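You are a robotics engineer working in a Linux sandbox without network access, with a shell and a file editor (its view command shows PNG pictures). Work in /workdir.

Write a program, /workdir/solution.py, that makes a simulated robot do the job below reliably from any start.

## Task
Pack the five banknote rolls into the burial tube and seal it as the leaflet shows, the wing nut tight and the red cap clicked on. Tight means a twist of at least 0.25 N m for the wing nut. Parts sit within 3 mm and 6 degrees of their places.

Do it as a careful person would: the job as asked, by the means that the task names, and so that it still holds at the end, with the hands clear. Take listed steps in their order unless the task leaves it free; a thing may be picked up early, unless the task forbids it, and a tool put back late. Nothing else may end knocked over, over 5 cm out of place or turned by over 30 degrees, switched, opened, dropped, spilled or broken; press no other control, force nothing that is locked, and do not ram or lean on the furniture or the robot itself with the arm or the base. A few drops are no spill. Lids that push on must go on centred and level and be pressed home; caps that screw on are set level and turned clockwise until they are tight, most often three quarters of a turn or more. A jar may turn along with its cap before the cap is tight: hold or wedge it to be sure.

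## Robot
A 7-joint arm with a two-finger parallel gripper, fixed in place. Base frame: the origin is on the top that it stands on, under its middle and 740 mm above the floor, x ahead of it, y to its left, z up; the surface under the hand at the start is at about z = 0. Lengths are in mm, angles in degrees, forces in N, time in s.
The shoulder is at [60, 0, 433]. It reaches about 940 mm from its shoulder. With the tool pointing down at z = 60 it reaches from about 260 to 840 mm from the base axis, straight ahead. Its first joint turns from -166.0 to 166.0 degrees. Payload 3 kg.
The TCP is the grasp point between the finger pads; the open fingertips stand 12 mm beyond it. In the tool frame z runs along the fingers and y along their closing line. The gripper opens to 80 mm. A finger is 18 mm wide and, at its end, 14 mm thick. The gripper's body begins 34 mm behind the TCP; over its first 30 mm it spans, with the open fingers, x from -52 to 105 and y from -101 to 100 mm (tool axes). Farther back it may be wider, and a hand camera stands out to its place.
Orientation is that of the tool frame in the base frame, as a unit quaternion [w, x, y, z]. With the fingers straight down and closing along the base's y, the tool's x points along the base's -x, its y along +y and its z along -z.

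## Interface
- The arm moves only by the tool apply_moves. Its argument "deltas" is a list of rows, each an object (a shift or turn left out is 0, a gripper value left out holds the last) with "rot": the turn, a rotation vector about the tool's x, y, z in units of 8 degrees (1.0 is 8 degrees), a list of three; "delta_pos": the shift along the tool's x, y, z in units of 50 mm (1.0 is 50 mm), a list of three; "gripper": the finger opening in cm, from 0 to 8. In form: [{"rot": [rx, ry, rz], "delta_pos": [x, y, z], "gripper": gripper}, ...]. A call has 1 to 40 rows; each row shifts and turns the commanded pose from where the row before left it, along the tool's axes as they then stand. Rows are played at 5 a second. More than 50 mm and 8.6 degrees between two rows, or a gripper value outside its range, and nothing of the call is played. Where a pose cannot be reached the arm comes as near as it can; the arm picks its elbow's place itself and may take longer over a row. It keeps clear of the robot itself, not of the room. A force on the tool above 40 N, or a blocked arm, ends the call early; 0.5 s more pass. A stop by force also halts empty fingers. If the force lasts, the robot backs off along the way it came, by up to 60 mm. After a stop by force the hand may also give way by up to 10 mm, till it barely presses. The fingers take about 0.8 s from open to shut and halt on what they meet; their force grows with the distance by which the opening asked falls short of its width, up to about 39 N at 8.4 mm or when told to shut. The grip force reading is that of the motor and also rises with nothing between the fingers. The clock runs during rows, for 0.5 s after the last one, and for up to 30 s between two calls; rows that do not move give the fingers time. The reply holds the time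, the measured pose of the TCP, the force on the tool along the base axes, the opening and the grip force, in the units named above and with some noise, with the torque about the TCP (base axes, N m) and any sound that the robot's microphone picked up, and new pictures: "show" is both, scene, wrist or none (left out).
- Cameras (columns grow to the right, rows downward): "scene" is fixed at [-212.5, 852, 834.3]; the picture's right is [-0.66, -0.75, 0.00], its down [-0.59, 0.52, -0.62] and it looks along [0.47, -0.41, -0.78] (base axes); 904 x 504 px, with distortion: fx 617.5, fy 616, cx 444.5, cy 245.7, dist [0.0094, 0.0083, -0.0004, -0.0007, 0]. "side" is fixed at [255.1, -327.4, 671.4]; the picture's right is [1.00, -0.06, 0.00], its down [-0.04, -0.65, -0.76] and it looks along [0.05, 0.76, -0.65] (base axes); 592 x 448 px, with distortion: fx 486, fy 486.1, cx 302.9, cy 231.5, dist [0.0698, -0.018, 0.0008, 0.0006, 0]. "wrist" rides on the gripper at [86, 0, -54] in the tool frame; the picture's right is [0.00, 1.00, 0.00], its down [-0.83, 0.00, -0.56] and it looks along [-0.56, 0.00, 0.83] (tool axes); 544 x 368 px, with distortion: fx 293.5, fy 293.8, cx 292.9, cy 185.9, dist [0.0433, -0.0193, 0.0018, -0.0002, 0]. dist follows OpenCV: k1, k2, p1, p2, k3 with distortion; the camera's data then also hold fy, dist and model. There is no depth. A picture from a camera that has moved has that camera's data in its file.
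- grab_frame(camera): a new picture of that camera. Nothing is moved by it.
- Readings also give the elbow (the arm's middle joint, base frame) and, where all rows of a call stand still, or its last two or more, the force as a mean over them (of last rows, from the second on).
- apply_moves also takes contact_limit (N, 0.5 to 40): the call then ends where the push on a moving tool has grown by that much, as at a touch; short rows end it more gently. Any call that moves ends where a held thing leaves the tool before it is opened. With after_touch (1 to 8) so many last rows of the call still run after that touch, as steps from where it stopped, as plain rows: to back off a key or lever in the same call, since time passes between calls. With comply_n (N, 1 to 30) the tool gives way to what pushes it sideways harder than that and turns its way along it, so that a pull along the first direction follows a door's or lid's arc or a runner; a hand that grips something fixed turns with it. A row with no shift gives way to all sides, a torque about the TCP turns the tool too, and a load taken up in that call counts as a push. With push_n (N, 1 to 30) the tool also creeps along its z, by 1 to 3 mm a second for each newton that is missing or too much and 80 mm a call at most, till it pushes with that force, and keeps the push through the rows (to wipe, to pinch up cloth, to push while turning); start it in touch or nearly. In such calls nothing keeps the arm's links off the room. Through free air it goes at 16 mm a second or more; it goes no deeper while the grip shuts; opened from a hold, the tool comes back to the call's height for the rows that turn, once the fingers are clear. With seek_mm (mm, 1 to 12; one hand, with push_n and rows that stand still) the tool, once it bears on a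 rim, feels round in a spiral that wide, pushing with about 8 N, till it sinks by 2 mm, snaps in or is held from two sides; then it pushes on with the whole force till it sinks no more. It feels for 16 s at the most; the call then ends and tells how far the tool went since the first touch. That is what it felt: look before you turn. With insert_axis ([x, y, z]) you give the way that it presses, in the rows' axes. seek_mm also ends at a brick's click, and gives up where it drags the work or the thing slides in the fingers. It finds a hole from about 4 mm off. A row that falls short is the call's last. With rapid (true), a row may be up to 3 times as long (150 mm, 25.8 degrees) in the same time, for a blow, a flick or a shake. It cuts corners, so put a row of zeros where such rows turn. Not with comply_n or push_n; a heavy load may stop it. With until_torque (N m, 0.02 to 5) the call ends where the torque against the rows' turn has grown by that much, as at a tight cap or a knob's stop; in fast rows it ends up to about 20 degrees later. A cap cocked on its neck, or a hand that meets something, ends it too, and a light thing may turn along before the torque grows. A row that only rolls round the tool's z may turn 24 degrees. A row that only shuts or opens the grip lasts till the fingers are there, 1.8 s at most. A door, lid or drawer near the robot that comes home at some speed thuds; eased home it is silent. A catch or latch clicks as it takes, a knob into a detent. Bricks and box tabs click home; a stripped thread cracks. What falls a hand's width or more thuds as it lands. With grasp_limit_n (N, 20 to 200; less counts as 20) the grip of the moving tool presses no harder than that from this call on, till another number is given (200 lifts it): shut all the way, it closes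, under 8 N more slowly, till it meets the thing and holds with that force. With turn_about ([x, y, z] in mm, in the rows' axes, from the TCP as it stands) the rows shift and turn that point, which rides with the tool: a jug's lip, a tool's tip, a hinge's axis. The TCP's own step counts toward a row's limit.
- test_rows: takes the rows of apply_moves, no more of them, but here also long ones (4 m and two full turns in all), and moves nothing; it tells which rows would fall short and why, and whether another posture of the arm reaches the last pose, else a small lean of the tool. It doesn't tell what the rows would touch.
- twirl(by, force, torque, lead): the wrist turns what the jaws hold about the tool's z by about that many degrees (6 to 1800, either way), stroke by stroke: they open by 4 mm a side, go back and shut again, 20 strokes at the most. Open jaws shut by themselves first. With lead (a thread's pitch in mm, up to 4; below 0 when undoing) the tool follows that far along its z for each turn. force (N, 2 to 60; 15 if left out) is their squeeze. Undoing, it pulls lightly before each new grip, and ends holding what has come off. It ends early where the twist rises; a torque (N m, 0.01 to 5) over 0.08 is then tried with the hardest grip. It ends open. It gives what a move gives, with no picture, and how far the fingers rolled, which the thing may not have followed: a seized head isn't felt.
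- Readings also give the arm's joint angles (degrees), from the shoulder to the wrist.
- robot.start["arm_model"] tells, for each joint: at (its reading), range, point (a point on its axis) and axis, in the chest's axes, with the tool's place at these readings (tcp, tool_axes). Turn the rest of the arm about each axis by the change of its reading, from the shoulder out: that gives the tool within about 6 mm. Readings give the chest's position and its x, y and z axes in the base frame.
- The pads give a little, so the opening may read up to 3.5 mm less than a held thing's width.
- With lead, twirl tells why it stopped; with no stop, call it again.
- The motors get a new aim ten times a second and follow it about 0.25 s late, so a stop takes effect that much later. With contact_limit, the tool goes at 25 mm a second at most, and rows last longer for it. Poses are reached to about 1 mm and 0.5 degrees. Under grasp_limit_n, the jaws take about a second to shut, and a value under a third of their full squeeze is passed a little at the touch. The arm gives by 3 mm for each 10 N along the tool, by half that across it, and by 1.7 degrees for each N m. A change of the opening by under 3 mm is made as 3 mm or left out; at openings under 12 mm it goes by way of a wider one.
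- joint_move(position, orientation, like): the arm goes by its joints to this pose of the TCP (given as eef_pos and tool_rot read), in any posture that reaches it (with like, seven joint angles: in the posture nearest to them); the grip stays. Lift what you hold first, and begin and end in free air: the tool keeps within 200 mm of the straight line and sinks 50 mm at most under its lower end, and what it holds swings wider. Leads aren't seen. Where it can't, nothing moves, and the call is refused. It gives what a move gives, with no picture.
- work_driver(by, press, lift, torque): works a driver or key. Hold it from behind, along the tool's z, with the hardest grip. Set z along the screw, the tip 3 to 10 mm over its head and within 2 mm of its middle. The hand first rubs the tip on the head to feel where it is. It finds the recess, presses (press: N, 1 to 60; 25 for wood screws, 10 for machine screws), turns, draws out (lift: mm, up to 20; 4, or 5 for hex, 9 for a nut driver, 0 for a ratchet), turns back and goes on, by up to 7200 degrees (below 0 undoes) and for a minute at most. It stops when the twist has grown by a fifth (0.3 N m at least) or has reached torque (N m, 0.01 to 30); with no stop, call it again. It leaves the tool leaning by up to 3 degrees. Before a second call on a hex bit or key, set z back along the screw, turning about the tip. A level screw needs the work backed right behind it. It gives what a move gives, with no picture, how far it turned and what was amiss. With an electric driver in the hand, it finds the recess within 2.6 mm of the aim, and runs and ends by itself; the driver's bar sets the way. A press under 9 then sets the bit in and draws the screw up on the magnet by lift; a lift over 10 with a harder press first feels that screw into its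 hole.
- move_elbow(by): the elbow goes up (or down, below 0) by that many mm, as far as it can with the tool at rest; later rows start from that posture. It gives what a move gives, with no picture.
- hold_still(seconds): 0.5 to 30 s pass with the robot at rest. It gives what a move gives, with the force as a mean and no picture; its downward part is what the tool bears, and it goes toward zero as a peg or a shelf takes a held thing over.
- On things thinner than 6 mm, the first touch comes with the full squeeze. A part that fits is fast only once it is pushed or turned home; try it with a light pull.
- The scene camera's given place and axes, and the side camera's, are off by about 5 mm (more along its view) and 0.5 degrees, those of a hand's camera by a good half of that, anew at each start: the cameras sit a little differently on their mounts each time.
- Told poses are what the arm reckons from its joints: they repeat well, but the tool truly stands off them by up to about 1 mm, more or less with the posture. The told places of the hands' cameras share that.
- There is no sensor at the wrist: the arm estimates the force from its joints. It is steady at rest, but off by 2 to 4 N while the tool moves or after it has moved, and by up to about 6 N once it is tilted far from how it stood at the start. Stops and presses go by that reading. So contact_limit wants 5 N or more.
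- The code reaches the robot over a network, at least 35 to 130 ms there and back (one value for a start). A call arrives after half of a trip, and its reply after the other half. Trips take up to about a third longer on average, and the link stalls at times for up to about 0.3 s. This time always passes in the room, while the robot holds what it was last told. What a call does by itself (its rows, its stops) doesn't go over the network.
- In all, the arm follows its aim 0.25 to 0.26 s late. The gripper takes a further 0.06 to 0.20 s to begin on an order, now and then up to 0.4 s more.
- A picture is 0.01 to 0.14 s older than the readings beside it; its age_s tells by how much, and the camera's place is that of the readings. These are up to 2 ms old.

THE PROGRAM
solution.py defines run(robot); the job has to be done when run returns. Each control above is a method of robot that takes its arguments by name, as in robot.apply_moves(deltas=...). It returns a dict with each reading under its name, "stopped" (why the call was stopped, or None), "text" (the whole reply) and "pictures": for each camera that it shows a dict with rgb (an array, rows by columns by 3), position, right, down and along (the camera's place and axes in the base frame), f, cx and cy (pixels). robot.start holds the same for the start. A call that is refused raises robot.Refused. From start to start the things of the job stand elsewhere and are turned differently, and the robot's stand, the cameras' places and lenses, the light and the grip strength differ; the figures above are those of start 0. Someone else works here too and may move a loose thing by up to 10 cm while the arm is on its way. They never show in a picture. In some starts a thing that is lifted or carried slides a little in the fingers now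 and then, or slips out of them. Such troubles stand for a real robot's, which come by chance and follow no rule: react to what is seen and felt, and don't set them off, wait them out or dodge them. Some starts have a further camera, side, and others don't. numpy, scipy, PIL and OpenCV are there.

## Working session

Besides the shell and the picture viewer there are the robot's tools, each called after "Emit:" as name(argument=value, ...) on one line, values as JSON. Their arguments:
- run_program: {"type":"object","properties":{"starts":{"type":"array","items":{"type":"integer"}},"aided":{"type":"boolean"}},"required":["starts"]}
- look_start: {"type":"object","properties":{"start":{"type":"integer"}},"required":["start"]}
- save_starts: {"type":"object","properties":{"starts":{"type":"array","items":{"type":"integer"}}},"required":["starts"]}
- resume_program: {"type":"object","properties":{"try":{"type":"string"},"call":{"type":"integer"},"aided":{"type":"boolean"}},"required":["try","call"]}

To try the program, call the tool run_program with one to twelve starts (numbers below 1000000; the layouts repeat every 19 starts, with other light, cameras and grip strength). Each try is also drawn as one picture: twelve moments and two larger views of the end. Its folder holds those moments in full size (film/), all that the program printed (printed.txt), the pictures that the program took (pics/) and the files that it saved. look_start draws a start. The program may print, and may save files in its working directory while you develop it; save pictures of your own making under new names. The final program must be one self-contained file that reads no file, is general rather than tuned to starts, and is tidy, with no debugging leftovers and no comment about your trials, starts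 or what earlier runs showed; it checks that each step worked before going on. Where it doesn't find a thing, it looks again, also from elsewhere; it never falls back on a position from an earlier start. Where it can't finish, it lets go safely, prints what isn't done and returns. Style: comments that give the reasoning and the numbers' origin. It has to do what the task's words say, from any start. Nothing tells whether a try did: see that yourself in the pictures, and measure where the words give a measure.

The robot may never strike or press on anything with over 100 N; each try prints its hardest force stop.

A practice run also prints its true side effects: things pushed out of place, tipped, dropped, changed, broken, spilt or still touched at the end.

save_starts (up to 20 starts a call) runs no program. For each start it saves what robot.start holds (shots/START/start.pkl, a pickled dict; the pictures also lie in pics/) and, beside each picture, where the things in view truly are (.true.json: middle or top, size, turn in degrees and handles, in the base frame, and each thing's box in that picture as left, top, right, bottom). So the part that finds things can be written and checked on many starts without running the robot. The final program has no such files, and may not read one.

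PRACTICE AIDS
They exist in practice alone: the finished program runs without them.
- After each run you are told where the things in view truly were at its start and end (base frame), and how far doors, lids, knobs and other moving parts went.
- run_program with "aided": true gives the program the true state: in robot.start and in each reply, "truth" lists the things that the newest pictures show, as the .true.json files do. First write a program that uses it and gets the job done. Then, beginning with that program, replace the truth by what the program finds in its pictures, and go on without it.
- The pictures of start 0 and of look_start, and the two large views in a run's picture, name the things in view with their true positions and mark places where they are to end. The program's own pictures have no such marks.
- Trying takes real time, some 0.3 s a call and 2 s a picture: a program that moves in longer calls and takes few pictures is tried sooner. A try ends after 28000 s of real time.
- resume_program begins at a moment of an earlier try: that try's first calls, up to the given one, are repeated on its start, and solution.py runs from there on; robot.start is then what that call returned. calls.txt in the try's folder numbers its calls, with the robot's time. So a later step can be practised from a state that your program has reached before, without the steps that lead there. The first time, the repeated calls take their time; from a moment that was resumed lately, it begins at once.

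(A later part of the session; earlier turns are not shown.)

```bash
cd /workdir && cat src/d_eye.py src/e_find.py
```

```text
# ---------------------------------------------------------------------------------------------
# Pictures

def sample(image, uv, method=cv2.INTER_LINEAR):
    """An image's values at any array of pixel places."""
    flat = uv.reshape(-1, 2).astype(np.float32)
    rows = np.resize(flat, (len(flat) // 1024 + 1, 1024, 2))       # remap wants a 2-D map
    out = cv2.remap(image, rows, None, method, borderMode=cv2.BORDER_REPLICATE)
    return out.reshape((-1,) + image.shape[2:])[:len(flat)].reshape(uv.shape[:-1] + image.shape[2:])


def blur(image, sigma):
    return cv2.GaussianBlur(image, (0, 0), sigma)


class View:
    """A picture with its camera. T is the camera's pose: the told one, corrected by mount."""

    def __init__(self, picture, mount=np.eye(4)):
        u, _, v = np.linalg.svd(np.array([picture[k] for k in ("right", "down", "along")], float).T)
        self.told = pose(u @ v, picture["position"])
        self.T = self.told @ mount
        self.focal = np.array([picture["f"], picture.get("fy", picture["f"])])
        self.centre = np.array([picture["cx"], picture["cy"]])
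        self.dist = np.array(picture.get("dist", np.zeros(5)), float)
        self.rgb = np.asarray(picture["rgb"], np.float32)
        self.size = np.array(self.rgb.shape[1::-1])
        self.clear = np.pad(np.ones(self.size[::-1] - 6, np.uint8), 3)

    @property
    def eye(self):
        return self.T[:3, 3]

    def pixels(self, P):
        """Pixel places of points; those behind the camera land outside the picture."""
        C = (P - self.eye) @ self.T[:3, :3]
        depth = np.maximum(C[..., 2], 1e-3)
        x, y = C[..., 0] / depth, C[..., 1] / depth
        k1, k2, p1, p2, k3 = self.dist
        r = np.minimum(x * x + y * y, 1.6)      # beyond the corners the lens formula folds back
        g = 1 + r * (k1 + r * (k2 + r * k3)) + 2 * np.clip(p1 * y + p2 * x, -0.1, 0.1)
        return np.stack([x * g + p2 * r, y * g + p1 * r], -1) * self.focal + self.centre

    def sees(self, uv, mask=None):
        u, v = np.moveaxis(np.clip(uv + 0.5, 0, self.size - 1).astype(int), -1, 0)
        return (self.clear if mask is None else mask)[v, u] > 0

    def ground(self, uv, z):
        """Where the rays of pixels meet the level z; far away if they don't."""
        if not len(uv):
            return np.zeros((0, 3))
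        flat = cv2.undistortPoints(((uv - self.centre) / self.focal).reshape(-1, 1, 2), np.eye(3), self.dist)[:, 0]
        rays = np.c_[flat, np.ones(len(flat))] @ self.T[:3, :3].T
        return self.eye + rays * ((z - self.eye[2]) / np.minimum(rays[:, 2:], -1e-3))

    def without(self, bodies, margin):
        """The mask of clear pixels, less the outlines of these sets of points and a margin."""
        mask = self.clear.copy()
        for points in bodies:
            points = points[(points - self.eye) @ self.T[:3, 2] > 5]
            if len(points):
                hull = cv2.convexHull(self.pixels(points).clip(-3000, 3000).round().astype(np.int32))
                cv2.fillConvexPoly(mask, hull, 0)
                cv2.polylines(mask, [hull], True, 0, 2 * margin)
        return mask

    @cached_property
    def smooth(self):
        """The picture with its grain eased, scaled so that steps count alike in light and shade."""
        return blur(self.rgb, 0.7) / np.sqrt(blur(self.rgb.mean(2), 12) + 10)[..., None]

    @cached_property
    def slopes(self):
        """Each pixel's edge as a complex number: its strength, in units of the grain, and twice the
        angle of its normal, so that light-on-dark and dark-on-light are the same."""
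        g = cv2.Sobel(self.smooth, -1, 1, 0) + 1j * cv2.Sobel(self.smooth, -1, 0, 1)
        doubled = (g * g).sum(2)
        strength = np.sqrt(np.abs(doubled)) + 1e-6
        return doubled / strength / max(np.median(strength), 0.5)

    @cached_property
    def grain(self):
        return max(np.median(norm(self.smooth[:, 1:] - self.smooth[:, :-1], axis=2)), 0.1)

    def field(self, sigma):
        """The edges levelled to 0..1 against their neighbourhood and spread by sigma pixels."""
        strength = np.abs(self.slopes).astype(np.float32)
        level = self.slopes / (np.maximum(cv2.dilate(strength, np.ones((3, 3))), strength) + 3)
        return blur(np.dstack([level.real, level.imag]).astype(np.float32), sigma) * max(1, 0.9 * sigma)

    @cached_property
    def fields(self):
        return {"fine": self.field(0.4), "coarse": self.field(1.6)}

    @cached_property
    def edgels(self):
        """The pixels on the crests of edges, and the edges' directions there."""
        strength = np.abs(self.slopes).astype(np.float32)
        v, u = np.nonzero((strength > 4) & (self.clear > 0))
        uv, half = np.c_[u, v].astype(float), np.angle(self.slopes[v, u]) / 2
        normal = np.c_[np.cos(half), np.sin(half)]
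        crest = strength[v, u] >= np.maximum(sample(strength, uv + normal), sample(strength, uv - normal))
        return uv[crest], normal[crest] @ [[0, 1], [-1, 0]]

    @cached_property
    def tints(self):
        """Masks of the kit's colours, from log(red / green) and log(blue / green) after the
        picture's own greys are set to 0. The bounds lie halfway from grey to each colour."""
        log = np.log(blur(self.rgb, 0.9) + 4)
        a, b = log[..., 0] - log[..., 1], log[..., 2] - log[..., 1]
        grey = np.hypot(a + 0.05, b + 0.15) < 0.17      # the room's light is a little yellow
        if grey.mean() > 0.03:
            a, b = a - np.median(a[grey]), b - np.median(b[grey])
        lit = self.rgb.max(2) > 25
        red = (a > 0.5) & (b > -0.35 * a)
        masks = {"green": (blur(a, 1.2) < -0.13) & (b < 0), "blue": (a < -0.1) & (b > 0.18),
                 "orange": (a > 0.16) & (b < 0.03) & ~red, "red": red}
        return {name: (mask & lit).astype(np.float32) for name, mask in masks.items()}

    def likeness(self, P, T, grade):
        """How well the picture's edges run along a model's (about 0 by chance, up to 1): as a plain
        mean, and as the geometric mean of the best and the worst direction, in which one straight
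        line alone counts for nothing. P and T may hold many poses of the model."""
        uv = self.pixels(P)
        dx, dy = np.moveaxis(unit(self.pixels(P + T * 0.2) - uv), -1, 0)
        edge = sample(self.fields[grade], uv)
        agreement = self.sees(uv) * (edge[..., 0] * (dy * dy - dx * dx) - 2 * edge[..., 1] * dx * dy)

        def determinant(w, floor):
            return ((w * dx * dx).sum(-1) + floor) * ((w * dy * dy).sum(-1) + floor) - (w * dx * dy).sum(-1) ** 2

        mean = agreement.mean(-1)
        return mean, (mean > 0) * np.sqrt(np.maximum(determinant(agreement, 0), 0) / determinant(1, 0.5))

    def outline(self, thing, others):
        """The thing's edge points and tangents that this picture can show, and their share of all."""
        P, T = thing.shape.outline(put(inv(thing.T), self.eye))
        P, T = put(thing.T, P), T @ thing.T[:3, :3].T
        keep = self.sees(self.pixels(P))
        keep[keep] = ~hidden(P[keep], self.eye, others)
        return P[keep], T[keep], keep.mean()

    def sightings(self, thing, others, reach):
        """For the thing's edge points: the point, how many pixels its image moves across the edge
        for each mm along the base axes, and how far off (up to reach) the picture's edge is."""
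        P, T, _ = self.outline(thing, others)
        uv, side = self.pixels(P), unit(np.cross(P - self.eye, T))
        along = unit(self.pixels(P + T * 0.1) - uv)
        across = along @ [[0, 1], [-1, 0]]
        gain = side * ((self.pixels(P + side * 0.1) - uv) * across).sum(1, keepdims=True) / 0.1
        s = np.arange(-reach - 1, reach + 1.01, 0.5)
        line = uv[:, None] + across[:, None] * s[:, None]
        profile = sum(sample(self.smooth, line + k * along[:, None], cv2.INTER_CUBIC) for k in (-1.3, 0, 1.3)) / 3
        step = norm(profile[:, 2:] - profile[:, :-2], axis=2)
        before, here, after, s = step[:, :-2], step[:, 1:-1], step[:, 2:], s[2:-2]
        merit = here * (here >= before) * (here >= after) * np.exp(-0.85 * (s / reach) ** 2)
        best = np.arange(len(P)), merit.argmax(1)
        before, here, after = before[best], here[best], after[best]
        offset = s[best[1]] + 0.25 * (before - after) / np.minimum(before - 2 * here + after, -1e-6)
        found = (merit[best] > 0) & (here > 1.6 * self.grain)
        return P[found], gain[found], offset[found]


def motion(x, centre):
    """A small shift and turn (six numbers) about a centre."""
    return shift(x[:3]) @ about(centre, turn(x[3:]))


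def levers(P, gain, centre):
    """Pixels of offset for each of the six numbers of a motion about the centre."""
    return np.c_[gain, np.radians(np.cross(P - centre, gain))]


def robust_step(J, offsets, reach, so_far):
    """The step that best explains the offsets, in units of each unknown's expected size. Stray
    edges are weighted down; errors of neighbouring points are alike, so each counts as 0.7 px."""
    step = np.zeros(J.shape[1])
    for _ in range(4):
        weights = 2 / (1 + ((offsets - J @ step) / (reach / 4)) ** 2)
        step = np.linalg.solve(J.T @ (J * weights[:, None]) + np.eye(len(step)), J.T @ (weights * offsets) - so_far)
    return step


def correction(things, views, others, slack, reaches=(5, 3.5, 2.5, 2, 1.5), axes=np.eye(3)):
    """The motion that brings things, moved as one, onto their edges in the views. slack is how
    far the first of them may be off: three shifts and three turns, along the given axes."""
    basis, total, moved = np.kron(np.eye(2), axes) * slack, np.zeros(6), np.eye(4)
    for reach in reaches:
        now = [thing.moved(moved) for thing in things]
        P, gain, offsets = joined(view.sightings(thing, others + [t for t in now if t is not thing], reach)
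                                  for view in views for thing in now)
        step = robust_step(levers(P, gain, now[0].middle) @ basis, offsets, reach, total)
        total += step
        moved = motion(basis @ step, now[0].middle) @ moved
    return moved


def fit(thing, *arguments, **options):
    return thing.moved(correction([thing], *arguments, **options))


def evidence(thing, views, others):
    """The likeness of the thing's visible edges, and how many whole sights that rests on."""
    total = sights = 0.0
    for view in views:
        P, T, share = view.outline(thing, others)
        if len(P):
            total, sights = total + share * view.likeness(P, T, "fine")[1], sights + share
    return total / (sights + 0.1), sights

# ---------------------------------------------------------------------------------------------
# Finding things in pictures

def level_grid(xs, ys, z=0.0):
    return np.stack(np.broadcast_arrays(xs[None], ys[:, None], z), -1).astype(float)


def rough_board(views):
    """The board's pose to about a centimetre: the rectangle of its size that holds most of the
    green seen on the table, and has least green round it."""
    steps = np.arange(-1100, 1101, 8.0)
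    grid = level_grid(steps, steps, BOARD_TOP)
    green = np.max([sample(v.tints["green"], uv) * v.sees(uv) for v in views for uv in [v.pixels(grid)]], axis=0)
    green[norm(grid, axis=2) > 1050] = 0
    window, found = level_grid(*[np.arange(-400, 401, 8.0)] * 2), []
    for yaw in range(-90, 90, 3):
        outside = (np.abs((window @ spin(2, yaw))[..., :2]) - BOARD_HALF + 6).max(2)
        kernel = np.clip(-outside / 8, -1, 1) * (outside < 40)
        kernel += 0.3 * np.clip(-outside / 150, 0, 1)       # of equals, take the centred one
        fitness = cv2.filter2D(green, -1, kernel, borderType=cv2.BORDER_CONSTANT)
        found.append((fitness.max(), yaw, grid.reshape(-1, 3)[fitness.argmax()] * [1, 1, 0]))
    fitness, yaw, place = max(found, key=lambda f: f[0])
    if fitness < 250:       # under a tenth of the board
        return None
    outward = spin(2, yaw)[:, 0] @ (place - SHOULDER) > 0
    return pose(spin(2, yaw if outward else yaw + 180), place)


def matches(thing, motions, views, others, grade="coarse"):
    """For each of many small motions, how well it lays the thing's outline on the views' edges (and
    its body on its colour)."""
    merit = np.zeros(len(motions))
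    for view in views:
        P, T, share = view.outline(thing, others)
        if len(P):
            every = max(1, len(P) // 70)
            P, T = put(motions, P[::every]), T[::every] @ np.swapaxes(motions[:, :3, :3], 1, 2)
            merit += share * np.average(view.likeness(P, T, grade), 0, (1, 2))
            if thing.shape.tint:
                uv = view.pixels(0.8 * P + 0.2 * put(motions, thing.middle[None]))
                merit += share * sample(view.tints[thing.shape.tint], uv).mean(1)
    return merit


def best_motion(thing, motions, views, others, grade="coarse"):
    """The merit of the motion that matches best, and the thing so moved."""
    merit = matches(thing, motions, views, others, grade)
    return merit.max(), thing.moved(motions[merit.argmax()])


def slides(T, xs, ys, yaws=(0,)):
    """Motions in the plane of pose T."""
    return T @ np.array([pose(spin(2, a), (x, y, 0)) for a in yaws for x in xs for y in ys]) @ inv(T)


def shakes(centre, slack, axes=np.eye(3)):
    """Motions about a centre that fill a cloud of the given size; the first is none at all."""
    x = np.random.default_rng(1).normal(size=(400, 6)) * slack * np.linspace(0, 1, 400)[:, None] ** 0.3
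    x, motions = x @ np.kron(np.eye(2), axes).T, np.tile(np.eye(4), (len(x), 1, 1))
    motions[:, :3, :3], motions[:, :3, 3] = Rotation.from_rotvec(x[:, 3:], degrees=True).as_matrix(), x[:, :3]
    return about(centre, motions)


def landmarks(board):
    return [Thing(BOARD, board), Thing(FITTINGS, board), Thing(FOOT, board @ shift(FOOT_PLACE))]


def camera_shift(view, board, others):
    """The shift, in its own axes, that brings one view's camera onto the landmarks. The two edges
    of the foot's frame lie only 8 mm apart, so a fit from afar could take one for the other."""
    steps = np.array(list(itertools.product(range(-18, 19, 2), range(-18, 19, 2), (-8, 0, 8))))
    motions = np.array([shift(-view.T[:3, :3] @ step) for step in steps])
    merit = sum(matches(mark, motions, [view], others) for mark in landmarks(board) + [Thing(FRAME, board)])
    return steps[merit.argmax()]


def calibrate(views, board, others):
    """The true mount of the hand camera and the pose of the board, fitted together to the board's
    fixed edges in views from different sides. Returns both and the edges' median miss in pixels."""
    # Expected errors: the camera's mount is off by about 3 mm and 0.3 degrees, the board lies flat
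    # on the table, and the arm adds under a millimetre to each view.
    slack = np.array([[3, 3, 4, 0.4, 0.4, 0.4], [20, 20, 0.5, 0.05, 0.05, 3]]
                     + [[0.3, 0.3, 0.3, 0.03, 0.03, 0.03]] * len(views))
    x = np.zeros(slack.shape)
    for k, view in enumerate(views):
        view.T = view.told
        x[2 + k, :3] = camera_shift(view, board, others)
    for reach in (5, 5, 4, 3, 2.5, 2, 1.5, 1.5):
        mount, place = motion(x[0], 0 * Z), motion(x[1], board[:3, 3]) @ board
        marks, rows = landmarks(place), []
        for k, view in enumerate(views):
            view.T = view.told @ mount @ motion(x[2 + k], 0 * Z)
            P, gain, offsets = joined(view.sightings(mark, others + [m for m in marks if m is not mark], reach)
                                      for mark in marks)
            J = np.zeros((len(P),) + slack.shape)
            J[:, 0] = J[:, 2 + k] = -levers(P, gain, view.eye) @ np.kron(np.eye(2), view.T[:3, :3])
            J[:, 1] = levers(P, gain, place[:3, 3])
            rows.append(((J * slack).reshape(len(P), -1), offsets))
        J, offsets = joined(rows)
        x += slack * robust_step(J, offsets, reach, (x / slack).ravel()).reshape(slack.shape)
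        x[2:] = x[2:].clip(-4 * slack[2:], 4 * slack[2:])       # more than that is a wrong edge
    for view in views:
        view.T = view.told @ mount
    return mount, place, np.median(np.abs(offsets))


def tipped(tilt, toward=90):
    """The turn that tips z by so many degrees toward a heading."""
    return spin(2, toward) @ spin(1, tilt) @ spin(2, -toward)


def turned(attitudes, step, period=360):
    return [spin(2, yaw) @ R for R in attitudes for yaw in range(0, period, step)]


# The ways each part can rest on a flat top: standing or on its side, and the nut also on its wing
# tips and the rim of its hub.
UPRIGHT, LYING = [np.eye(3)], {"roll": 90, "cap": 90, "nut": 126}
ATTITUDES = {"carrier": turned(UPRIGHT, 8, 72), "roll": UPRIGHT + turned([tipped(90)], 10, 180),
             "cap": UPRIGHT + turned([tipped(90)], 15),
             "nut": turned(UPRIGHT, 10, 180) + turned([tipped(LYING["nut"])], 10)
             + turned([tipped(90) @ spin(2, roll) for roll in (-14, 0, 14)], 10)}

# Circles (height, radius) on the tops of the grey parts.
CIRCLES = {"ring": [(6, 58), (6, 52)], "pipe": [(110, 55), (110, 52)], "lid": [(16, 58), (31.5, 20.5)],
           "carrier": [(4, 50.5), (48, 8)], "washer": [(9, 15), (9, 4.4)]}


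class Region:
    """The part of the table that a search covers, in cells of 2 mm: a rectangle round pose T."""
    CELL = 2.0

    def __init__(self, T, half_x, half_y):
        self.T, self.half = T, np.array([half_x, half_y])
        self.grid = put(T, level_grid(*(np.arange(-h, h, self.CELL) for h in self.half)))

    def count(self, P, weights, spread):
        """The weights summed near each cell."""
        cells = ((put(inv(self.T), P)[:, :2] + self.half) / self.CELL).round().astype(int)
        inside = ((cells >= 0) & (cells < self.grid.shape[1::-1])).all(1)
        sums = np.zeros(self.grid.shape[:2])
        np.add.at(sums, (cells[inside, 1], cells[inside, 0]), weights[inside])
        return blur(sums, spread / self.CELL)

    def peaks(self, merit, count):
        top = (merit == cv2.dilate(merit, np.ones((9, 9)))) & (merit > max(0.15 * merit.max(), 1e-6))
        return self.grid[top][np.argsort(-merit[top])[:count]]


def clues(shape, views, masks, region, levels):
    """Places worth a closer search: patches of the part's colour, middles of its circles, or for
    the nut, spots where edges of many directions meet. masks leave out what is known already."""
    if shape.tint:
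        places = []
        for height, spread in ((12, 14), (55, 8)) if shape.name == "roll" else ((8, shape.radius / 2),):
            colour = sights = 0.5
            for view, mask in zip(views, masks):
                uv = view.pixels(region.grid + Z * (height + np.mean(levels)))
                seen = view.sees(uv, mask)
                colour, sights = colour + seen * sample(view.tints[shape.tint], uv), sights + seen
            merit = blur((colour - 0.5) / sights, spread / region.CELL)
            places += list(region.peaks(merit * (merit > 0.1), 5))
        return places
    merits = []
    for level in levels:
        merit = 0
        for (view, mask), (height, radius) in itertools.product(zip(views, masks), CIRCLES.get(shape.name, [(10, 0)])):
            uv, along = (a[view.sees(view.edgels[0], mask)] for a in view.edgels)
            P = view.ground(uv, level + height)
            step = view.ground(uv + along, level + height) - P
            length, out = np.minimum(norm(step, axis=1), 3), np.cross(Z, unit(step))
            if radius:
                merit += sum(region.count(P + side * radius * out, length / radius ** 0.5, 2.5) for side in (1, -1))
            else:
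                doubled = (out[:, 0] + 1j * out[:, 1]) ** 2
                merit += region.count(P, length, 7) - np.hypot(*(region.count(P, length * part, 7)
                                                                 for part in (doubled.real, doubled.imag)))
        merits.append(merit)
    return list(region.peaks(np.max(merits, axis=0), 6))


def colouring(thing, views, others):
    """The share of the thing's body that shows its colour."""
    inside = thing.middle + 0.7 * (thing.skin - thing.middle)
    shown = [sample(view.tints[thing.shape.tint], uv)[view.sees(uv) & ~hidden(inside, view.eye, others, 1.5)]
             for view in views for uv in [view.pixels(inside)]]
    return sum(s.sum() for s in shown) / (sum(len(s) for s in shown) + 1)


def merit_of(thing, views, others):
    """How surely the views show the thing there: its edges, and its colour if it has one."""
    return evidence(thing, views, others)[0] * (colouring(thing, views, others) ** 2 if thing.shape.tint else 1)


def poses_near(shape, place, restings, views, others):
    """The best fits, with their merits, of a shape that rests at about this place in one of the
    given ways (attitude, level)."""
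    steps = {"roll": np.arange(-12, 13, 3), "nut": np.arange(-15, 16, 2.5)}.get(shape.name, np.arange(-6, 7, 2))
    motions, starts, fits = slides(np.eye(4), steps, steps), {}, []
    views = [view for view in views if view.sees(view.pixels(place + Z * restings[0][1]))] or views
    for R, level in restings:
        T = pose(R, (place - R @ shape.middle) * [1, 1, 0] + Z * (level - (shape.skin @ R[2]).min()))
        starts.setdefault(round(tilt_of(T) / 45), []).append(best_motion(Thing(shape, T), motions, views, others))
    for _, thing in (start for alike in starts.values() for start in sorted(alike, key=lambda s: -s[0])[:3]):
        if shape.name in SMALL:     # edges of small parts lie close together and would mislead the fit
            for size in (1.5, 1, 0.5):
                thing = best_motion(thing, shakes(thing.middle, size * np.array([1, 1, 1, 4, 4, 4])), views, others, "fine")[1]
            fits.append(fit(thing, views, others, [3, 3, 3, 8, 8, 8], (1.5, 1.5)))
        else:
            fits.append(fit(thing, views, others, [6, 6, 3, 4, 4, 15], (5, 3.5, 2.5, 1.5)))
    return [(merit_of(thing, views, others), thing) for thing in fits]


def flipped(thing):
    return Thing(thing.shape, thing.T @ about(thing.shape.middle, turn(X * 180)))


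def cap_mouth(cap, view, others):
    """How much the end that the cap's pose puts below looks like its open end; 1 is a clear sign."""
    eye = put(inv(cap.T), view.eye)
    facing, toward = -unit(eye - cap.shape.middle)[2], unit(eye * [1, 1, 0])
    if not view.sees(view.pixels(cap.skin)).all() or hidden(cap.middle[None], view.eye, others)[0] or facing < -0.25:
        return 0.0
    if facing < 0.25:
        # From the side, the red outline narrows within 1 mm at the open end, within 2 at the dome.
        zs = np.arange(-6, 12, 0.1)
        P = np.outer(np.arange(-10, 10.1, 0.25), np.cross(Z, toward)) + zs[:, None, None] * Z
        shade = np.log(sample(view.rgb, view.pixels(put(cap.T, P))) + 4)
        width = np.clip(shade[..., 0] - shade[..., 1] - 0.2, 0, 0.6).sum(1)
        width /= np.median(width[zs > 5]) + 1e-6
        return -0.1 * ((width > 0.4) & (width < 0.85) & (zs < 5)).sum()
    # From the end, the hole is a dark spot with brighter red all round it: 3 times as bright in
    # shade, 1.25 times where light falls in. On the dome there is no such spot.
    spots = np.array([toward * r + Z * z for r in (-1.5, 0, 1.5) for z in np.arange(-2.5, 2.6, 0.5)])
    P = spots[:, None, None] + (spin(2, np.arange(0, 360, 30)) @ X)[:, None] * np.arange(0, 6.6, 0.5)[:, None]
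    red, green, _ = np.moveaxis(sample(blur(view.rgb, 0.5), view.pixels(put(cap.T, P))) + 4, -1, 0)
    rim = (red * (red > 1.4 * green) * (norm(P[..., :2], axis=-1) < 7)).max(2).min(1)
    return np.clip(8 * np.log((rim / red[:, 0, 0]).max() / 1.1 + 1e-3), -0.5, 1.5)


def roll_figure(roll, view, others):
    """How clearly the big dark figure shows where standing rolls have it, 11 to 21 mm above their
    foot; 1 is a clear sign."""
    toward = unit(put(inv(roll.T), view.eye) * [1, 1, 0])
    P = put(roll.T, (spin(2, np.arange(-66, 67, 4)) @ toward * 12)[:, None] + np.outer(np.arange(5, 61), Z))
    uv = view.pixels(P)
    seen = (view.sees(uv) & ~hidden(P.reshape(-1, 3), view.eye, others).reshape(P.shape[:2])).all(1)
    shade = np.log(sample(view.rgb[..., 1], uv) + 4)[seen]
    return np.clip(np.median(shade, axis=1, keepdims=True) - shade[:, 7:16] - 0.1, 0, 0.3).sum() / 5


def right_way_up(thing, views, others):
    """A cap or lying roll with its underside where the pictures show it, and how clear that is."""
    sign = cap_mouth if thing.name == "cap" else roll_figure
    lead = sum(sign(thing, view, others) - sign(flipped(thing), view, others) for view in views)
    return thing if lead >= 0 else flipped(thing), abs(lead)


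def pose_in_hand(thing, view, tool, pad):
    """How a held thing sits in the fingers, and the merit of that. It mostly sits as it was taken,
    but it can sink between the pads and swivel about them: that has to fit clearly better."""
    axes, slack = tool[:3, :3], np.array([1.5, 0.5, 1.5, 0.7, 1.5, 0.7])
    sunk = np.array([shift(-Z * depth) @ about(pad, turn(axes[:, 1] * angle))
                     for depth in range(-2, 16) for angle in range(-15, 16, 3)])
    starts = [thing] + [best_motion(thing, motions, [view], [], grade)[1] for motions, grade in (
        (sunk, "coarse"), (sunk, "fine"), (shakes(pad, 3 * slack, axes), "coarse"))]
    if thing.name in SMALL:
        slid = np.array([shift(axes @ [x, 0, z]) for x in range(-7, 8) for z in range(-7, 8)])
        swivelled = [best_motion(thing.moved(about(pad, turn(axes[:, 1] * angle))), slid, [view], [])
                     for angle in range(-45, 46, 5)]
        starts += [start for _, start in sorted(swivelled, key=lambda s: -s[0])[:4]]
    fits = [fit(thing, [view], [], slack / 2, (3, 2, 1.5), axes)]
    for start in starts:
        fits.append(fit(start, [view], [], 2 * slack, (5, 3, 2, 1.5), axes))
        for size in (1, 0.4):
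            start = best_motion(start, shakes(pad, size * slack, axes), [view], [], "fine")[1]
        fits.append(fit(start, [view], [], slack, (2, 1.5), axes))
    merits = [evidence(t, [view], [])[0] * max(0.8, 1 - 0.03 * norm(t.skin - thing.skin, axis=1).mean()) for t in fits]
    return fits[np.argmax(merits)], max(merits)
```

```bash
cd /workdir && cat src/f_bench.py src/g_plan.py
```

```text
# ---------------------------------------------------------------------------------------------
# The bench: what is where, and the looks that keep this up to date

# Joint moves keep above this layer, so they clear even things that were moved unseen: with the
# route's margin it is as high as the pipe, the tallest loose thing.
LOW_LAYER = Thing(Shape([box((-1500, 1500), (-1500, 1500), (-300, 102))], 500), np.eye(4))
TRAVEL_HEIGHT = 135.0

# The parts, easiest to find first, so that each masks its edges for the harder ones.
KIT = ["pipe", "lid", "carrier", "ring", "puck"] + ["roll"] * 5 + ["cap", "washer", "nut"]

# The least merit of a find: between that of true finds (0.4 to 0.7, less for the nut and the thin
# ring) and that of the best chance match.
SURE = {"lid": 0.36, "washer": 0.32, "pipe": 0.33, "carrier": 0.3, "ring": 0.27, "nut": 0.27}


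def sure(name):
    return SURE.get(name, 0.2)


class Bench:
    def __init__(self, robot):
        self.robot, self.arm = robot, Arm(robot)
        self.mount = np.eye(4)
        self.camera = inv(self.arm.tool) @ View(robot.start["pictures"]["wrist"]).told
        self.loose, self.built = [], []
        self.held = self.hold = None        # the thing in the hand, posed in the tool frame, and how

    def lay_out(self, board):
        self.board, self.table = Thing(BOARD, board), Thing(TABLE, np.eye(4))
        self.frame, self.fittings, self.walls = (Thing(s, board) for s in (FRAME, FITTINGS, WALLS))
        self.foot = Thing(FOOT, board @ shift(FOOT_PLACE))
        self.leaflet = Thing(LEAFLET, board @ shift(LEAFLET_PLACE))
        self.heading = heading_of(board[:, 0])

    def things(self, *but):
        every = [self.table, self.board, self.frame, self.fittings, self.walls, self.foot, self.leaflet, STAND]
        return [t for t in every + self.built + self.loose if not any(t is b for b in but)]

    def screens(self, *but):
        """What may hide a part from the camera."""
        load = [self.held.moved(self.arm.tool)] if self.held else []
        return self.things(self.table, self.board, self.frame, self.walls, *but) + load

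    def level(self, place):
        return BOARD_TOP if (np.abs(put(inv(self.board.T), place)[:2]) < BOARD_HALF).all() else 0.0

    def body(self):
        """Points all over the hand and its load, in the tool frame."""
        return np.concatenate([hand_points(self.arm.width)[::3]] + ([self.held.skin] if self.held else []))

    def replace(self, old, new):
        self.loose = [t for t in self.loose if t is not old] + [new]
        return new

    # -- Looking

    def travel(self, q):
        self.arm.travel(q, self.things() + [LOW_LAYER], self.body())

    def look(self, **options):
        """A picture from the hand at rest, without the fingers."""
        self.arm.move(rest=1, loaded=True, show="wrist", **options)
        view = View(self.arm.reply["pictures"]["wrist"], self.mount)
        view.clear = view.without([put(self.arm.tool, block.corners) for block in fingers(self.arm.width)], 2)
        return view

    def look_at(self, target, distance, facing=None, period=360, lean=34, care=0.8):
        """A picture from that far off a point, heading near facing and leaning near lean (34 looks
        straight down) as far as the arm can. care is the cost of a degree of heading."""
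        things, points, options = self.things() + [LOW_LAYER], self.body(), []
        for heading, slant in itertools.product(range(0, 360, 15), (0, 12, 24, 40)):
            T = stance(heading, lean - slant)
            eye = T @ self.camera
            T = shift(target - eye[:3, 2] * distance - eye[:3, 3]) @ T
            T = raised(T, max(0, TRAVEL_HEIGHT - put(T, points)[:, 2].min()))
            cost = slant + (0 if facing is None else care * abs(wrap(heading - facing, period)))
            cost += 60 * hidden(target[None] + 10 * Z, put(T, self.camera[:3, 3]), [STAND, TRUNK, self.leaflet])[0]
            options.append((cost + 0.05 * norm(twist(self.arm.tool, T)), T))
        best = (np.inf, None)
        for cost, T in sorted(options, key=lambda o: o[0]):
            if cost < best[0] and gap(put(T, points), things + [TRUNK]) > 25:
                found = best_posture([T], things, self.arm.q)
                if found and cost + found[0] < best[0]:
                    best = cost + found[0], found[1][-1]
        if best[1] is None:
            raise Trouble("no place to look from")
        self.travel(best[1])
        return self.look()

    def sweep(self, x=0.0, facing=0.0):
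        """Pictures from above all along the board, each overlapping half of the last."""
        ys = np.linspace(-380, 380, 5) * (-1 if put(inv(self.board.T), self.arm.tool[:3, 3])[1] > 0 else 1)
        views = []
        for y in ys:
            try:
                views.append(self.look_at(put(self.board.T, [x, y, 0]), 420, self.heading + facing, 180))
            except Trouble as trouble:
                print(f"One place was not looked at: {trouble}.")
        return views

    def survey(self):
        """Find the board, calibrate the hand camera on it, and find the leaflet and the parts."""
        views = [View(picture) for picture in self.robot.start["pictures"].values()]
        for bearing in (0, -50, 50, -100, 100, None):
            board = rough_board(views)
            if board is not None:
                break
            if bearing is None:
                raise Trouble("the green board is nowhere to be seen")
            self.lay_out(shift([5000, 0, 0]))       # nothing is known: only the stand is in the way
            views.append(self.look_at(SHOULDER * [1, 1, 0] + spin(2, bearing) @ X * 380, 520))
        for least in (0.33, 0.3, 0.25):     # the foot's likeness is 0.4 to 0.6 when all is right
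            self.lay_out(board)
            views = self.sweep()
            board = rough_board(views)
            if board is None:
                break
            steps = np.arange(-21, 22, 3)
            board = best_motion(Thing(BOARD, board), slides(board, steps, steps, np.arange(-3, 3.1, 0.75)), views, [])[1].T
            self.lay_out(board)
            self.find_leaflet(views)
            # Views from three sides tell the camera's own offset from the board's.
            views += [self.look_at(self.foot.middle - 40 * Z, 290, self.heading + side, lean=22) for side in (-90, 0, 90)]
            self.mount, board, miss = calibrate(views, board, [STAND])
            self.lay_out(board)
            self.trace("calibrated", miss=miss, foot=str([round(evidence(self.foot, [view], [STAND])[0], 2) for view in views[-3:]]))
            if miss < 0.5 and all(evidence(self.foot, [view], [STAND])[0] > least for view in views[-3:]):
                self.find_leaflet(views)
                self.foot = fit(self.foot, views[-3:], [], [0.6, 0.6, 0, 0, 0, 0], (2, 1.5))
                self.stock(views)
                return
        raise Trouble("the board and the foot could not be made out")

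    def find_leaflet(self, views):
        motions = slides(self.leaflet.T, range(-12, 40, 4), range(-110, 111, 4), range(-8, 9, 2))
        self.leaflet = fit(best_motion(self.leaflet, motions, views, [])[1], views, [], [5, 5, 0, 0, 0, 2])

    # -- Finding

    def search(self, name, views, near=None, but=()):
        """Candidates (merit, thing) for a part that is not among the known ones, best first."""
        shape, others = SHAPES[name], self.screens(*but)
        region = Region(self.board.T, 340, 560) if near is None else Region(shift(near * [1, 1, 0]), 150, 150)
        bodies = [t.skin for t in others if t is not self.fittings and t is not STAND]
        if name in ("nut", "washer"):
            bodies += [put(self.board.T, joined(s.creases(20))[0]) for s in FITTINGS.solids + FRAME.solids]
        masks, found = [view.without(bodies, 3) for view in views], []
        solid = [t for t in others if t is not self.fittings or name in ("nut", "washer")]
        for place in clues(shape, views, masks, region, (14, 6) if name == "ring" else (8, 0)):
            if np.abs(put(inv(self.board.T), place)[1]) < 570 and gap(place[None] + 20 * Z, [self.walls]) > 0:
                fits = [self.settled(merit, thing, views, others)
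                        for merit, thing in poses_near(shape, place, self.restings(name, place), views, others)
                        if gap(thing.middle[None], solid) > 5 and gap(thing.skin, solid) > -4]
                found += sorted(fits, key=lambda f: -f[0])[:1]
        return sorted(found, key=lambda f: -f[0])

    def restings(self, name, place):
        """The ways (attitude, level) in which a part can rest about here. At the board's edge it
        may be on either side, and washer and nut may be propped on it by 15 to 35 degrees."""
        local = put(inv(self.board.T), place)[:2]
        beyond, flat = np.abs(local) - BOARD_HALF, ATTITUDES.get(name, UPRIGHT)
        levels = [BOARD_TOP] * bool(beyond.max() < 14) + [0.0] * bool(beyond.max() > -14)
        ways = [(R, level + 3 * (name == "ring")) for level in levels for R in flat]
        if name in ("washer", "nut") and -14 < beyond.max() < 25:
            for outward in self.heading + np.array([90 - 90 * np.sign(local[0]), 90 * np.sign(local[1])])[beyond > -14]:
                ways += [(tipped(tilt, outward) @ R, 0.0) for tilt in (18, 30) for R in flat if R[2, 2] > 0.99]
            if name == "nut":       # on the rim of its hub and the corner of one wing
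                ways += [(R, 0.0) for R in turned([tipped(32, 0)], 12)]
        return ways

    def settled(self, merit, thing, views, others):
        """A find that is nearly flat, made to rest on the table, the board or the rails if it fits
        about as well there: that is surer than the pictures' idea of its height and tilt. One that
        is tilted counts for less unless it touches what would hold it so."""
        tilt, up = tilt_of(thing.T), thing.T[:3, 2]
        rest = min((0, 90, 180, LYING.get(thing.name, 0)), key=lambda angle: abs(angle - tilt))
        if abs(tilt - rest) > (22 if thing.name in ("cap", "roll") else 9):
            props = [[self.table, self.board]] if tilt > 100 else [[self.table], [self.board]]
            afloat = max(abs(gap(thing.skin, prop)) for prop in props)
            return merit * np.clip(1.15 - 0.1 * afloat, 0.7, 1), thing
        flat = thing.moved(about(thing.middle, swing(up, tipped(rest, heading_of(up)) @ Z)))
        if rest == LYING["nut"]:        # on both wing tips
            wings, level = flat.T[:3, 0], unit(np.cross(Z, up))
            flat = flat.moved(about(thing.middle, swing(wings, level * np.sign(wings @ level))))
        ray = thing.middle - min((view.eye for view in views), key=lambda eye: norm(eye - thing.middle))
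        rests = []
        for level in (0, BOARD_TOP) + (RAIL_TOP,) * (thing.name == "ring"):
            rested = flat.moved(shift(ray / ray[2] * (level - flat.skin[:, 2].min())))
            rested = fit(rested, views, others, [2, 2, 0, 0, 0, 4], (3, 2, 1.5))
            off_board = (np.abs(put(inv(self.board.T), rested.middle)[:2]) - BOARD_HALF).max()
            borne = {0: True, BOARD_TOP: off_board < 3, RAIL_TOP: gap(rested.skin, [self.fittings]) < 1}[level]
            if borne and gap(rested.skin, [self.board, self.fittings]) > -2:
                rests.append((merit_of(rested, views, others), rested))
        return max([(0.75 * merit, thing)] + rests, key=lambda r: r[0])

    def stock(self, views):
        """Take stock of all loose parts anew."""
        self.loose, wanted = [], list(KIT)
        for thing in self.built:
            wanted.remove(thing.name)
        for name in dict.fromkeys(wanted):
            count = wanted.count(name)
            for _ in range(min(count, 3)):
                for merit, thing in self.search(name, views) if count else ():
                    # The small parts are only guesses for now; they get a close look in their turn.
                    least = sure(name) * (0.5 if name in SMALL else 1)
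                    if count and merit > least and gap(thing.skin, self.loose) > -4 and gap(thing.middle[None], self.loose) > 5:
                        self.loose.append(Thing(thing.shape, thing.T, name in SMALL or tilt_of(thing.T) > 5))
                        count -= 1

    def review(self, view, *but):
        """Someone may have moved a thing: look nearby for those that this picture should show
        and does not."""
        for thing in [t for t in self.loose if t not in but]:
            others = self.screens(thing)
            if evidence(thing, [view], others)[1] > 0.75 and merit_of(thing, [view], others) < 0.5 * sure(thing.name):
                merit, found = (self.search(thing.name, [view], thing.middle, [thing]) or [(0, None)])[0]
                if merit > sure(thing.name):
                    self.replace(thing, Thing(found.shape, found.T, doubt=True))


# ---------------------------------------------------------------------------------------------
# Ways to hold the parts, and the choice among them

PAD, FINGERTIP = 4.3, 12.0      # the middle and the end of the 18 x 15.5 mm pads, beyond the TCP


def pad_drop(lean):
    """How far the pads' lowest corner is under their middle."""
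    return 7.75 * np.cos(np.radians(lean)) + 9 * abs(np.sin(np.radians(lean)))


def pinch(pad, lean, heading=0):
    """The hand pose that has the pads' middle at a point."""
    return shift(pad) @ stance(heading, lean) @ shift(-Z * PAD)


class Hold:
    """The tool's pose in a part's frame. The part is width wide there; the jaws come and go with
    spare mm more."""

    def __init__(self, T, width, spare=14, cost=0.0):
        self.T, self.width, self.spare, self.cost = T, width, spare, cost


# With the fingers straight down the rod would strike the palm long before the big parts are home.
# Leaning by about 40 degrees lets it pass between the palm and the camera. Lying parts are taken
# with the hand leaning one way, so that it leans the other way once they stand.
STEEP = (38, 43, 47)
HOLDS = {
    "ring": [Hold(pinch((0, y, pad_drop(a) + z), a), 6, 16, 10 * (z + 2))
             for a in STEEP + (0, 20, -20) for y in (-55, 55) for z in (-2, 0.8)],
    "puck": [Hold(pinch((2, 0, pad_drop(a) + z), a), 54, cost=4 * z)
             for a in STEEP + (0, 10, 20, 30, -10, -20, -28) for z in (2, 5)],
    "carrier": [Hold(pinch((1, 0, 42), a, heading), 16) for a in STEEP[:2] + (0,) for heading in range(0, 72, 12)],
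    "roll": [Hold(pinch((2 * np.sign(a), 0, 57 if abs(a) < 40 else 52), a), 24, 13, 0.2 * abs(a))
             for a in (12, 24, 34, 44, 62, 0, -28, -43, -52)],
    "pipe": [Hold(pinch((0, y, 104), a), 3, 16) for a in STEEP[:2] + (0, -20) for y in (-53.6, 53.6)],
    "lid": [Hold(pinch((1, 0, pad_drop(a) + 18), a), 43, 12) for a in STEEP[:2] + (0, 20, -20)],
    "washer": [Hold(pinch((0, 0, pad_drop(a) + 1.6), a), 30, cost=0.5 * abs(a)) for a in (0, 10, -10, 20, -20, 30)],
    "nut": [Hold(pinch((0, 0, pad_drop(0) + 1.6), 0), 18)],
    "cap": [Hold(pinch((6 * np.sign(a), 0, 15), a), 15, cost=0.3 * abs(a)) for a in (-43, -50, -58, 62, 70)]
    + [Hold(pinch((0, 0, 20), 0), 15)],
}
SYMMETRY = {"carrier": 72, "nut": 180}      # all others are round; they are tried every 10 degrees


class Goal:
    """A pose for a part. The part goes in straight down through its last depth mm, and is let go
    between fall[0] and fall[1] mm above the pose."""

    def __init__(self, T, depth=0.0, fall=(0.0, 0.0), cost=0.0, peek=False):
        self.T, self.depth, self.fall, self.cost, self.peek = T, depth, fall, cost, peek


class Berth:
    """Where the hand takes or leaves a part that is turned so at its goal: the hand's pose when it
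    is clear above it (top), and the posture that the joint move there ends in."""

    def __init__(self, cost, goal, turned_by, top, q):
        self.cost, self.goal, self.turned_by, self.top, self.q = cost, goal, turned_by, top, q


def room(tools, opening, things):
    """The gap that hand poses leave. The body needs 2.5 mm more than the fingers, being farther
    from the camera; table and board are so well known that fingertips may come 3 mm nearer."""
    floors = [t for t in things if t.shape in (TABLE, BOARD)]
    tips = put(tools, finger_points(opening))
    return np.min([gap(put(tools, HAND_BODY), things, far=8) - 2.5, gap(tips, floors, far=2) * 3,
                   gap(tips, [t for t in things if t not in floors], far=6)], axis=0)


TIGHT = 1.5     # the least room to plan with: the arm is true to about 1 mm


def lowest_lift(tools, opening, things, fall):
    """For each hand pose, the least lift within fall that leaves room, and the room there. Things
    stand on the table, so room only grows with the lift."""
    def lifted(heights):
        return room(tools + heights[:, None, None] * (shift(Z) - np.eye(4)), opening, things)

    low, high = (np.full(len(tools), float(h)) for h in fall)
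    enough = np.minimum(TIGHT + 0.5, lifted(high) - 0.1)
    high = np.where(lifted(low) >= enough, low, high)
    while (high - low).max() > 0.4:
        middle = (low + high) / 2
        good = lifted(middle) >= enough
        low, high = np.where(good, low, middle), np.where(good, middle, high)
    return high, lifted(high + 3 * (high > fall[0]))


def aloft(tool, points, things):
    """The hand pose raised till the points are at travel height and well clear of all."""
    tool = raised(tool, max(20, TRAVEL_HEIGHT - put(tool, points)[:, 2].min()))
    for _ in range(14):
        if gap(put(tool, points), things) > 20:
            break
        tool = raised(tool, 12)
    return tool


def best_berth(shape, hold, goals, things, near, taken=None):
    """The best way to have the hand at one of the goals with this hold, or None. taken is the part
    itself where it is still to be taken."""
    opening = hold.width + (hold.spare if taken else 8)
    turns, options = [turn(Z * a) for a in range(0, 360, SYMMETRY.get(shape.name, 10))], []
    for goal in goals:
        tools = goal.T @ np.array(turns) @ hold.T
        keep = np.flatnonzero((tools[:, 2, 2] < 0.1) & (np.abs(tools[:, 2, 1]) < 0.37))     # jaws about level
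        if len(keep):
            keep = keep[room(shift(Z * goal.fall[1]) @ tools[keep], opening, things) >= TIGHT]
        if len(keep):
            lifts, rooms = lowest_lift(tools[keep], opening, things, goal.fall)
            costs = goal.cost + 0.5 * lifts + 8 * np.clip(4.5 - rooms, 0, None) + 60 * np.abs(tools[keep, 2, 1])
            options += [(cost, goal, turns[k], raised(tools[k], lift)) for cost, k, lift in zip(costs, keep, lifts)]
    points = np.concatenate([hand_points(80)[::3], put(inv(hold.T), shape.skin)])
    best = None
    for cost, goal, turned_by, tool in sorted(options, key=lambda o: o[0]):
        if best and cost + 10 > best.cost:
            break
        if not len(postures(tool)):
            continue
        top = aloft(raised(goal.T @ turned_by @ hold.T, goal.depth), points, things)
        way = np.array(between(tool, top, 15, 10))
        if min(room(way, opening, things).min(), room(tool[None], hold.width, things)[0] + 1) < TIGHT:
            continue
        if taken and room(way[:4], opening, [taken]).min() < 1:
            continue
        # From beside the rod the camera sees its tip, which the part hides from straight above.
        ahead = unit((tool[:3, 3] - put(tool, X)) * [1, 1, 0])
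        gate = shift(ahead * (shape.high[0] + 30) * (goal.peek and tool[2, 0] > -0.35)) @ top
        found = best_posture([tool, top, gate], things, near) if gap(put(gate, points), things + [TRUNK]) > 12 else None
        if found and (best is None or cost + found[0] < best.cost):
            best = Berth(cost + found[0], goal, turned_by, top, found[1][-1])
    return best


def contacts(part):
    """Pairs of opposite points where the jaws can take a part however it lies, each with a cost."""
    if part.name == "nut":      # across the hub, or on the wing tips
        return [(put(part.T, [P, P * [-1, -1, 1]]), 50) for P in np.array([(0, 9, 7), (24.5, 0, 16)])]
    if abs(part.T[2, 2]) > 0.9 or part.name not in ("roll", "cap"):
        return []
    radius, length = part.shape.high[::2]
    across = np.outer([1, -1], radius * unit(np.cross(Z, part.T[:3, 2])))
    stations = (length / 2, 9, length - 9) if part.name == "roll" else (length / 2,)
    return ([(put(part.T, Z * z) + across, 50 + 0.3 * abs(z - length / 2)) for z in stations]
            + [(put(part.T, [0 * Z, length * Z]) + Z * radius / 4, 80)])


def free_holds(part, things):
    """Holds for a part as it happens to lie: about level jaws, leaning either way, and as low as
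    there is room. Best are those where both points of contact lie well inside the pads."""
    holds = []
    for (P, cost), side, lean in itertools.product(contacts(part), (90, -90), (-26, -13, 0, 15, 30, 40, 48)):
        span = P[0] - P[1]
        ahead, width = np.cross(Z, unit(span)), norm(span[:2])
        tools = np.array([pinch(P.mean(0) + ahead * way, lean, heading_of(span) + side) for way in (0, -3, 3)])
        lifts, clear = lowest_lift(tools, width + 13, things, (0, 12))
        tools[:, 2, 3] += lifts
        inside = ([9, 7.75] - np.abs(put(inv(tools), P)[..., ::2] - [0, PAD])).min((1, 2)) - 99 * (clear < TIGHT)
        if inside.max() > -0.5 and abs(unit(span)[2]) < 0.4:    # steeper, it would slide on the pads
            holds.append(Hold(inv(part.T) @ tools[inside.argmax()], width, 13, cost - 4 * inside.max()))
    return holds


class Choice:
    """The ways to take one of some like parts, each worked out when it is first needed. Holds that
    have led to trouble (shunned) are used only if the others are much worse."""

    def __init__(self, parts, things, near, shunned=()):
        self.others = {part: [t for t in things if t is not part] for part in parts}
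        self.ways = sorted(((hold.cost + 60 * shunned.count(hold), hold, part) for part in parts
                            for hold in HOLDS[part.name] + free_holds(part, self.others[part])), key=lambda way: way[0])
        self.near, self.takes = near, {}

    def take(self, part, hold):
        if (part, hold) not in self.takes:
            self.takes[part, hold] = best_berth(part.shape, hold, [Goal(part.T)], self.others[part], self.near, part)
        return self.takes[part, hold]

    def transfer(self, goals):
        """The best part to take, its hold, and the berths for taking it and for leaving it at one
        of the goals; or None."""
        best, leaves = (np.inf,), {}
        for cost, hold, part in self.ways:
            leave = leaves.get(hold, False)
            if leave is None or cost + (leave.cost if leave else 5) + 8 > best[0]:
                continue
            take = self.take(part, hold)
            if take and not leave:
                leave = leaves[hold] = best_berth(part.shape, hold, goals, self.others[part], take.q)
            if take and leave and cost + take.cost + leave.cost < best[0]:
                best = cost + take.cost + leave.cost, part, hold, take, leave
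        return best[1:] or None
```

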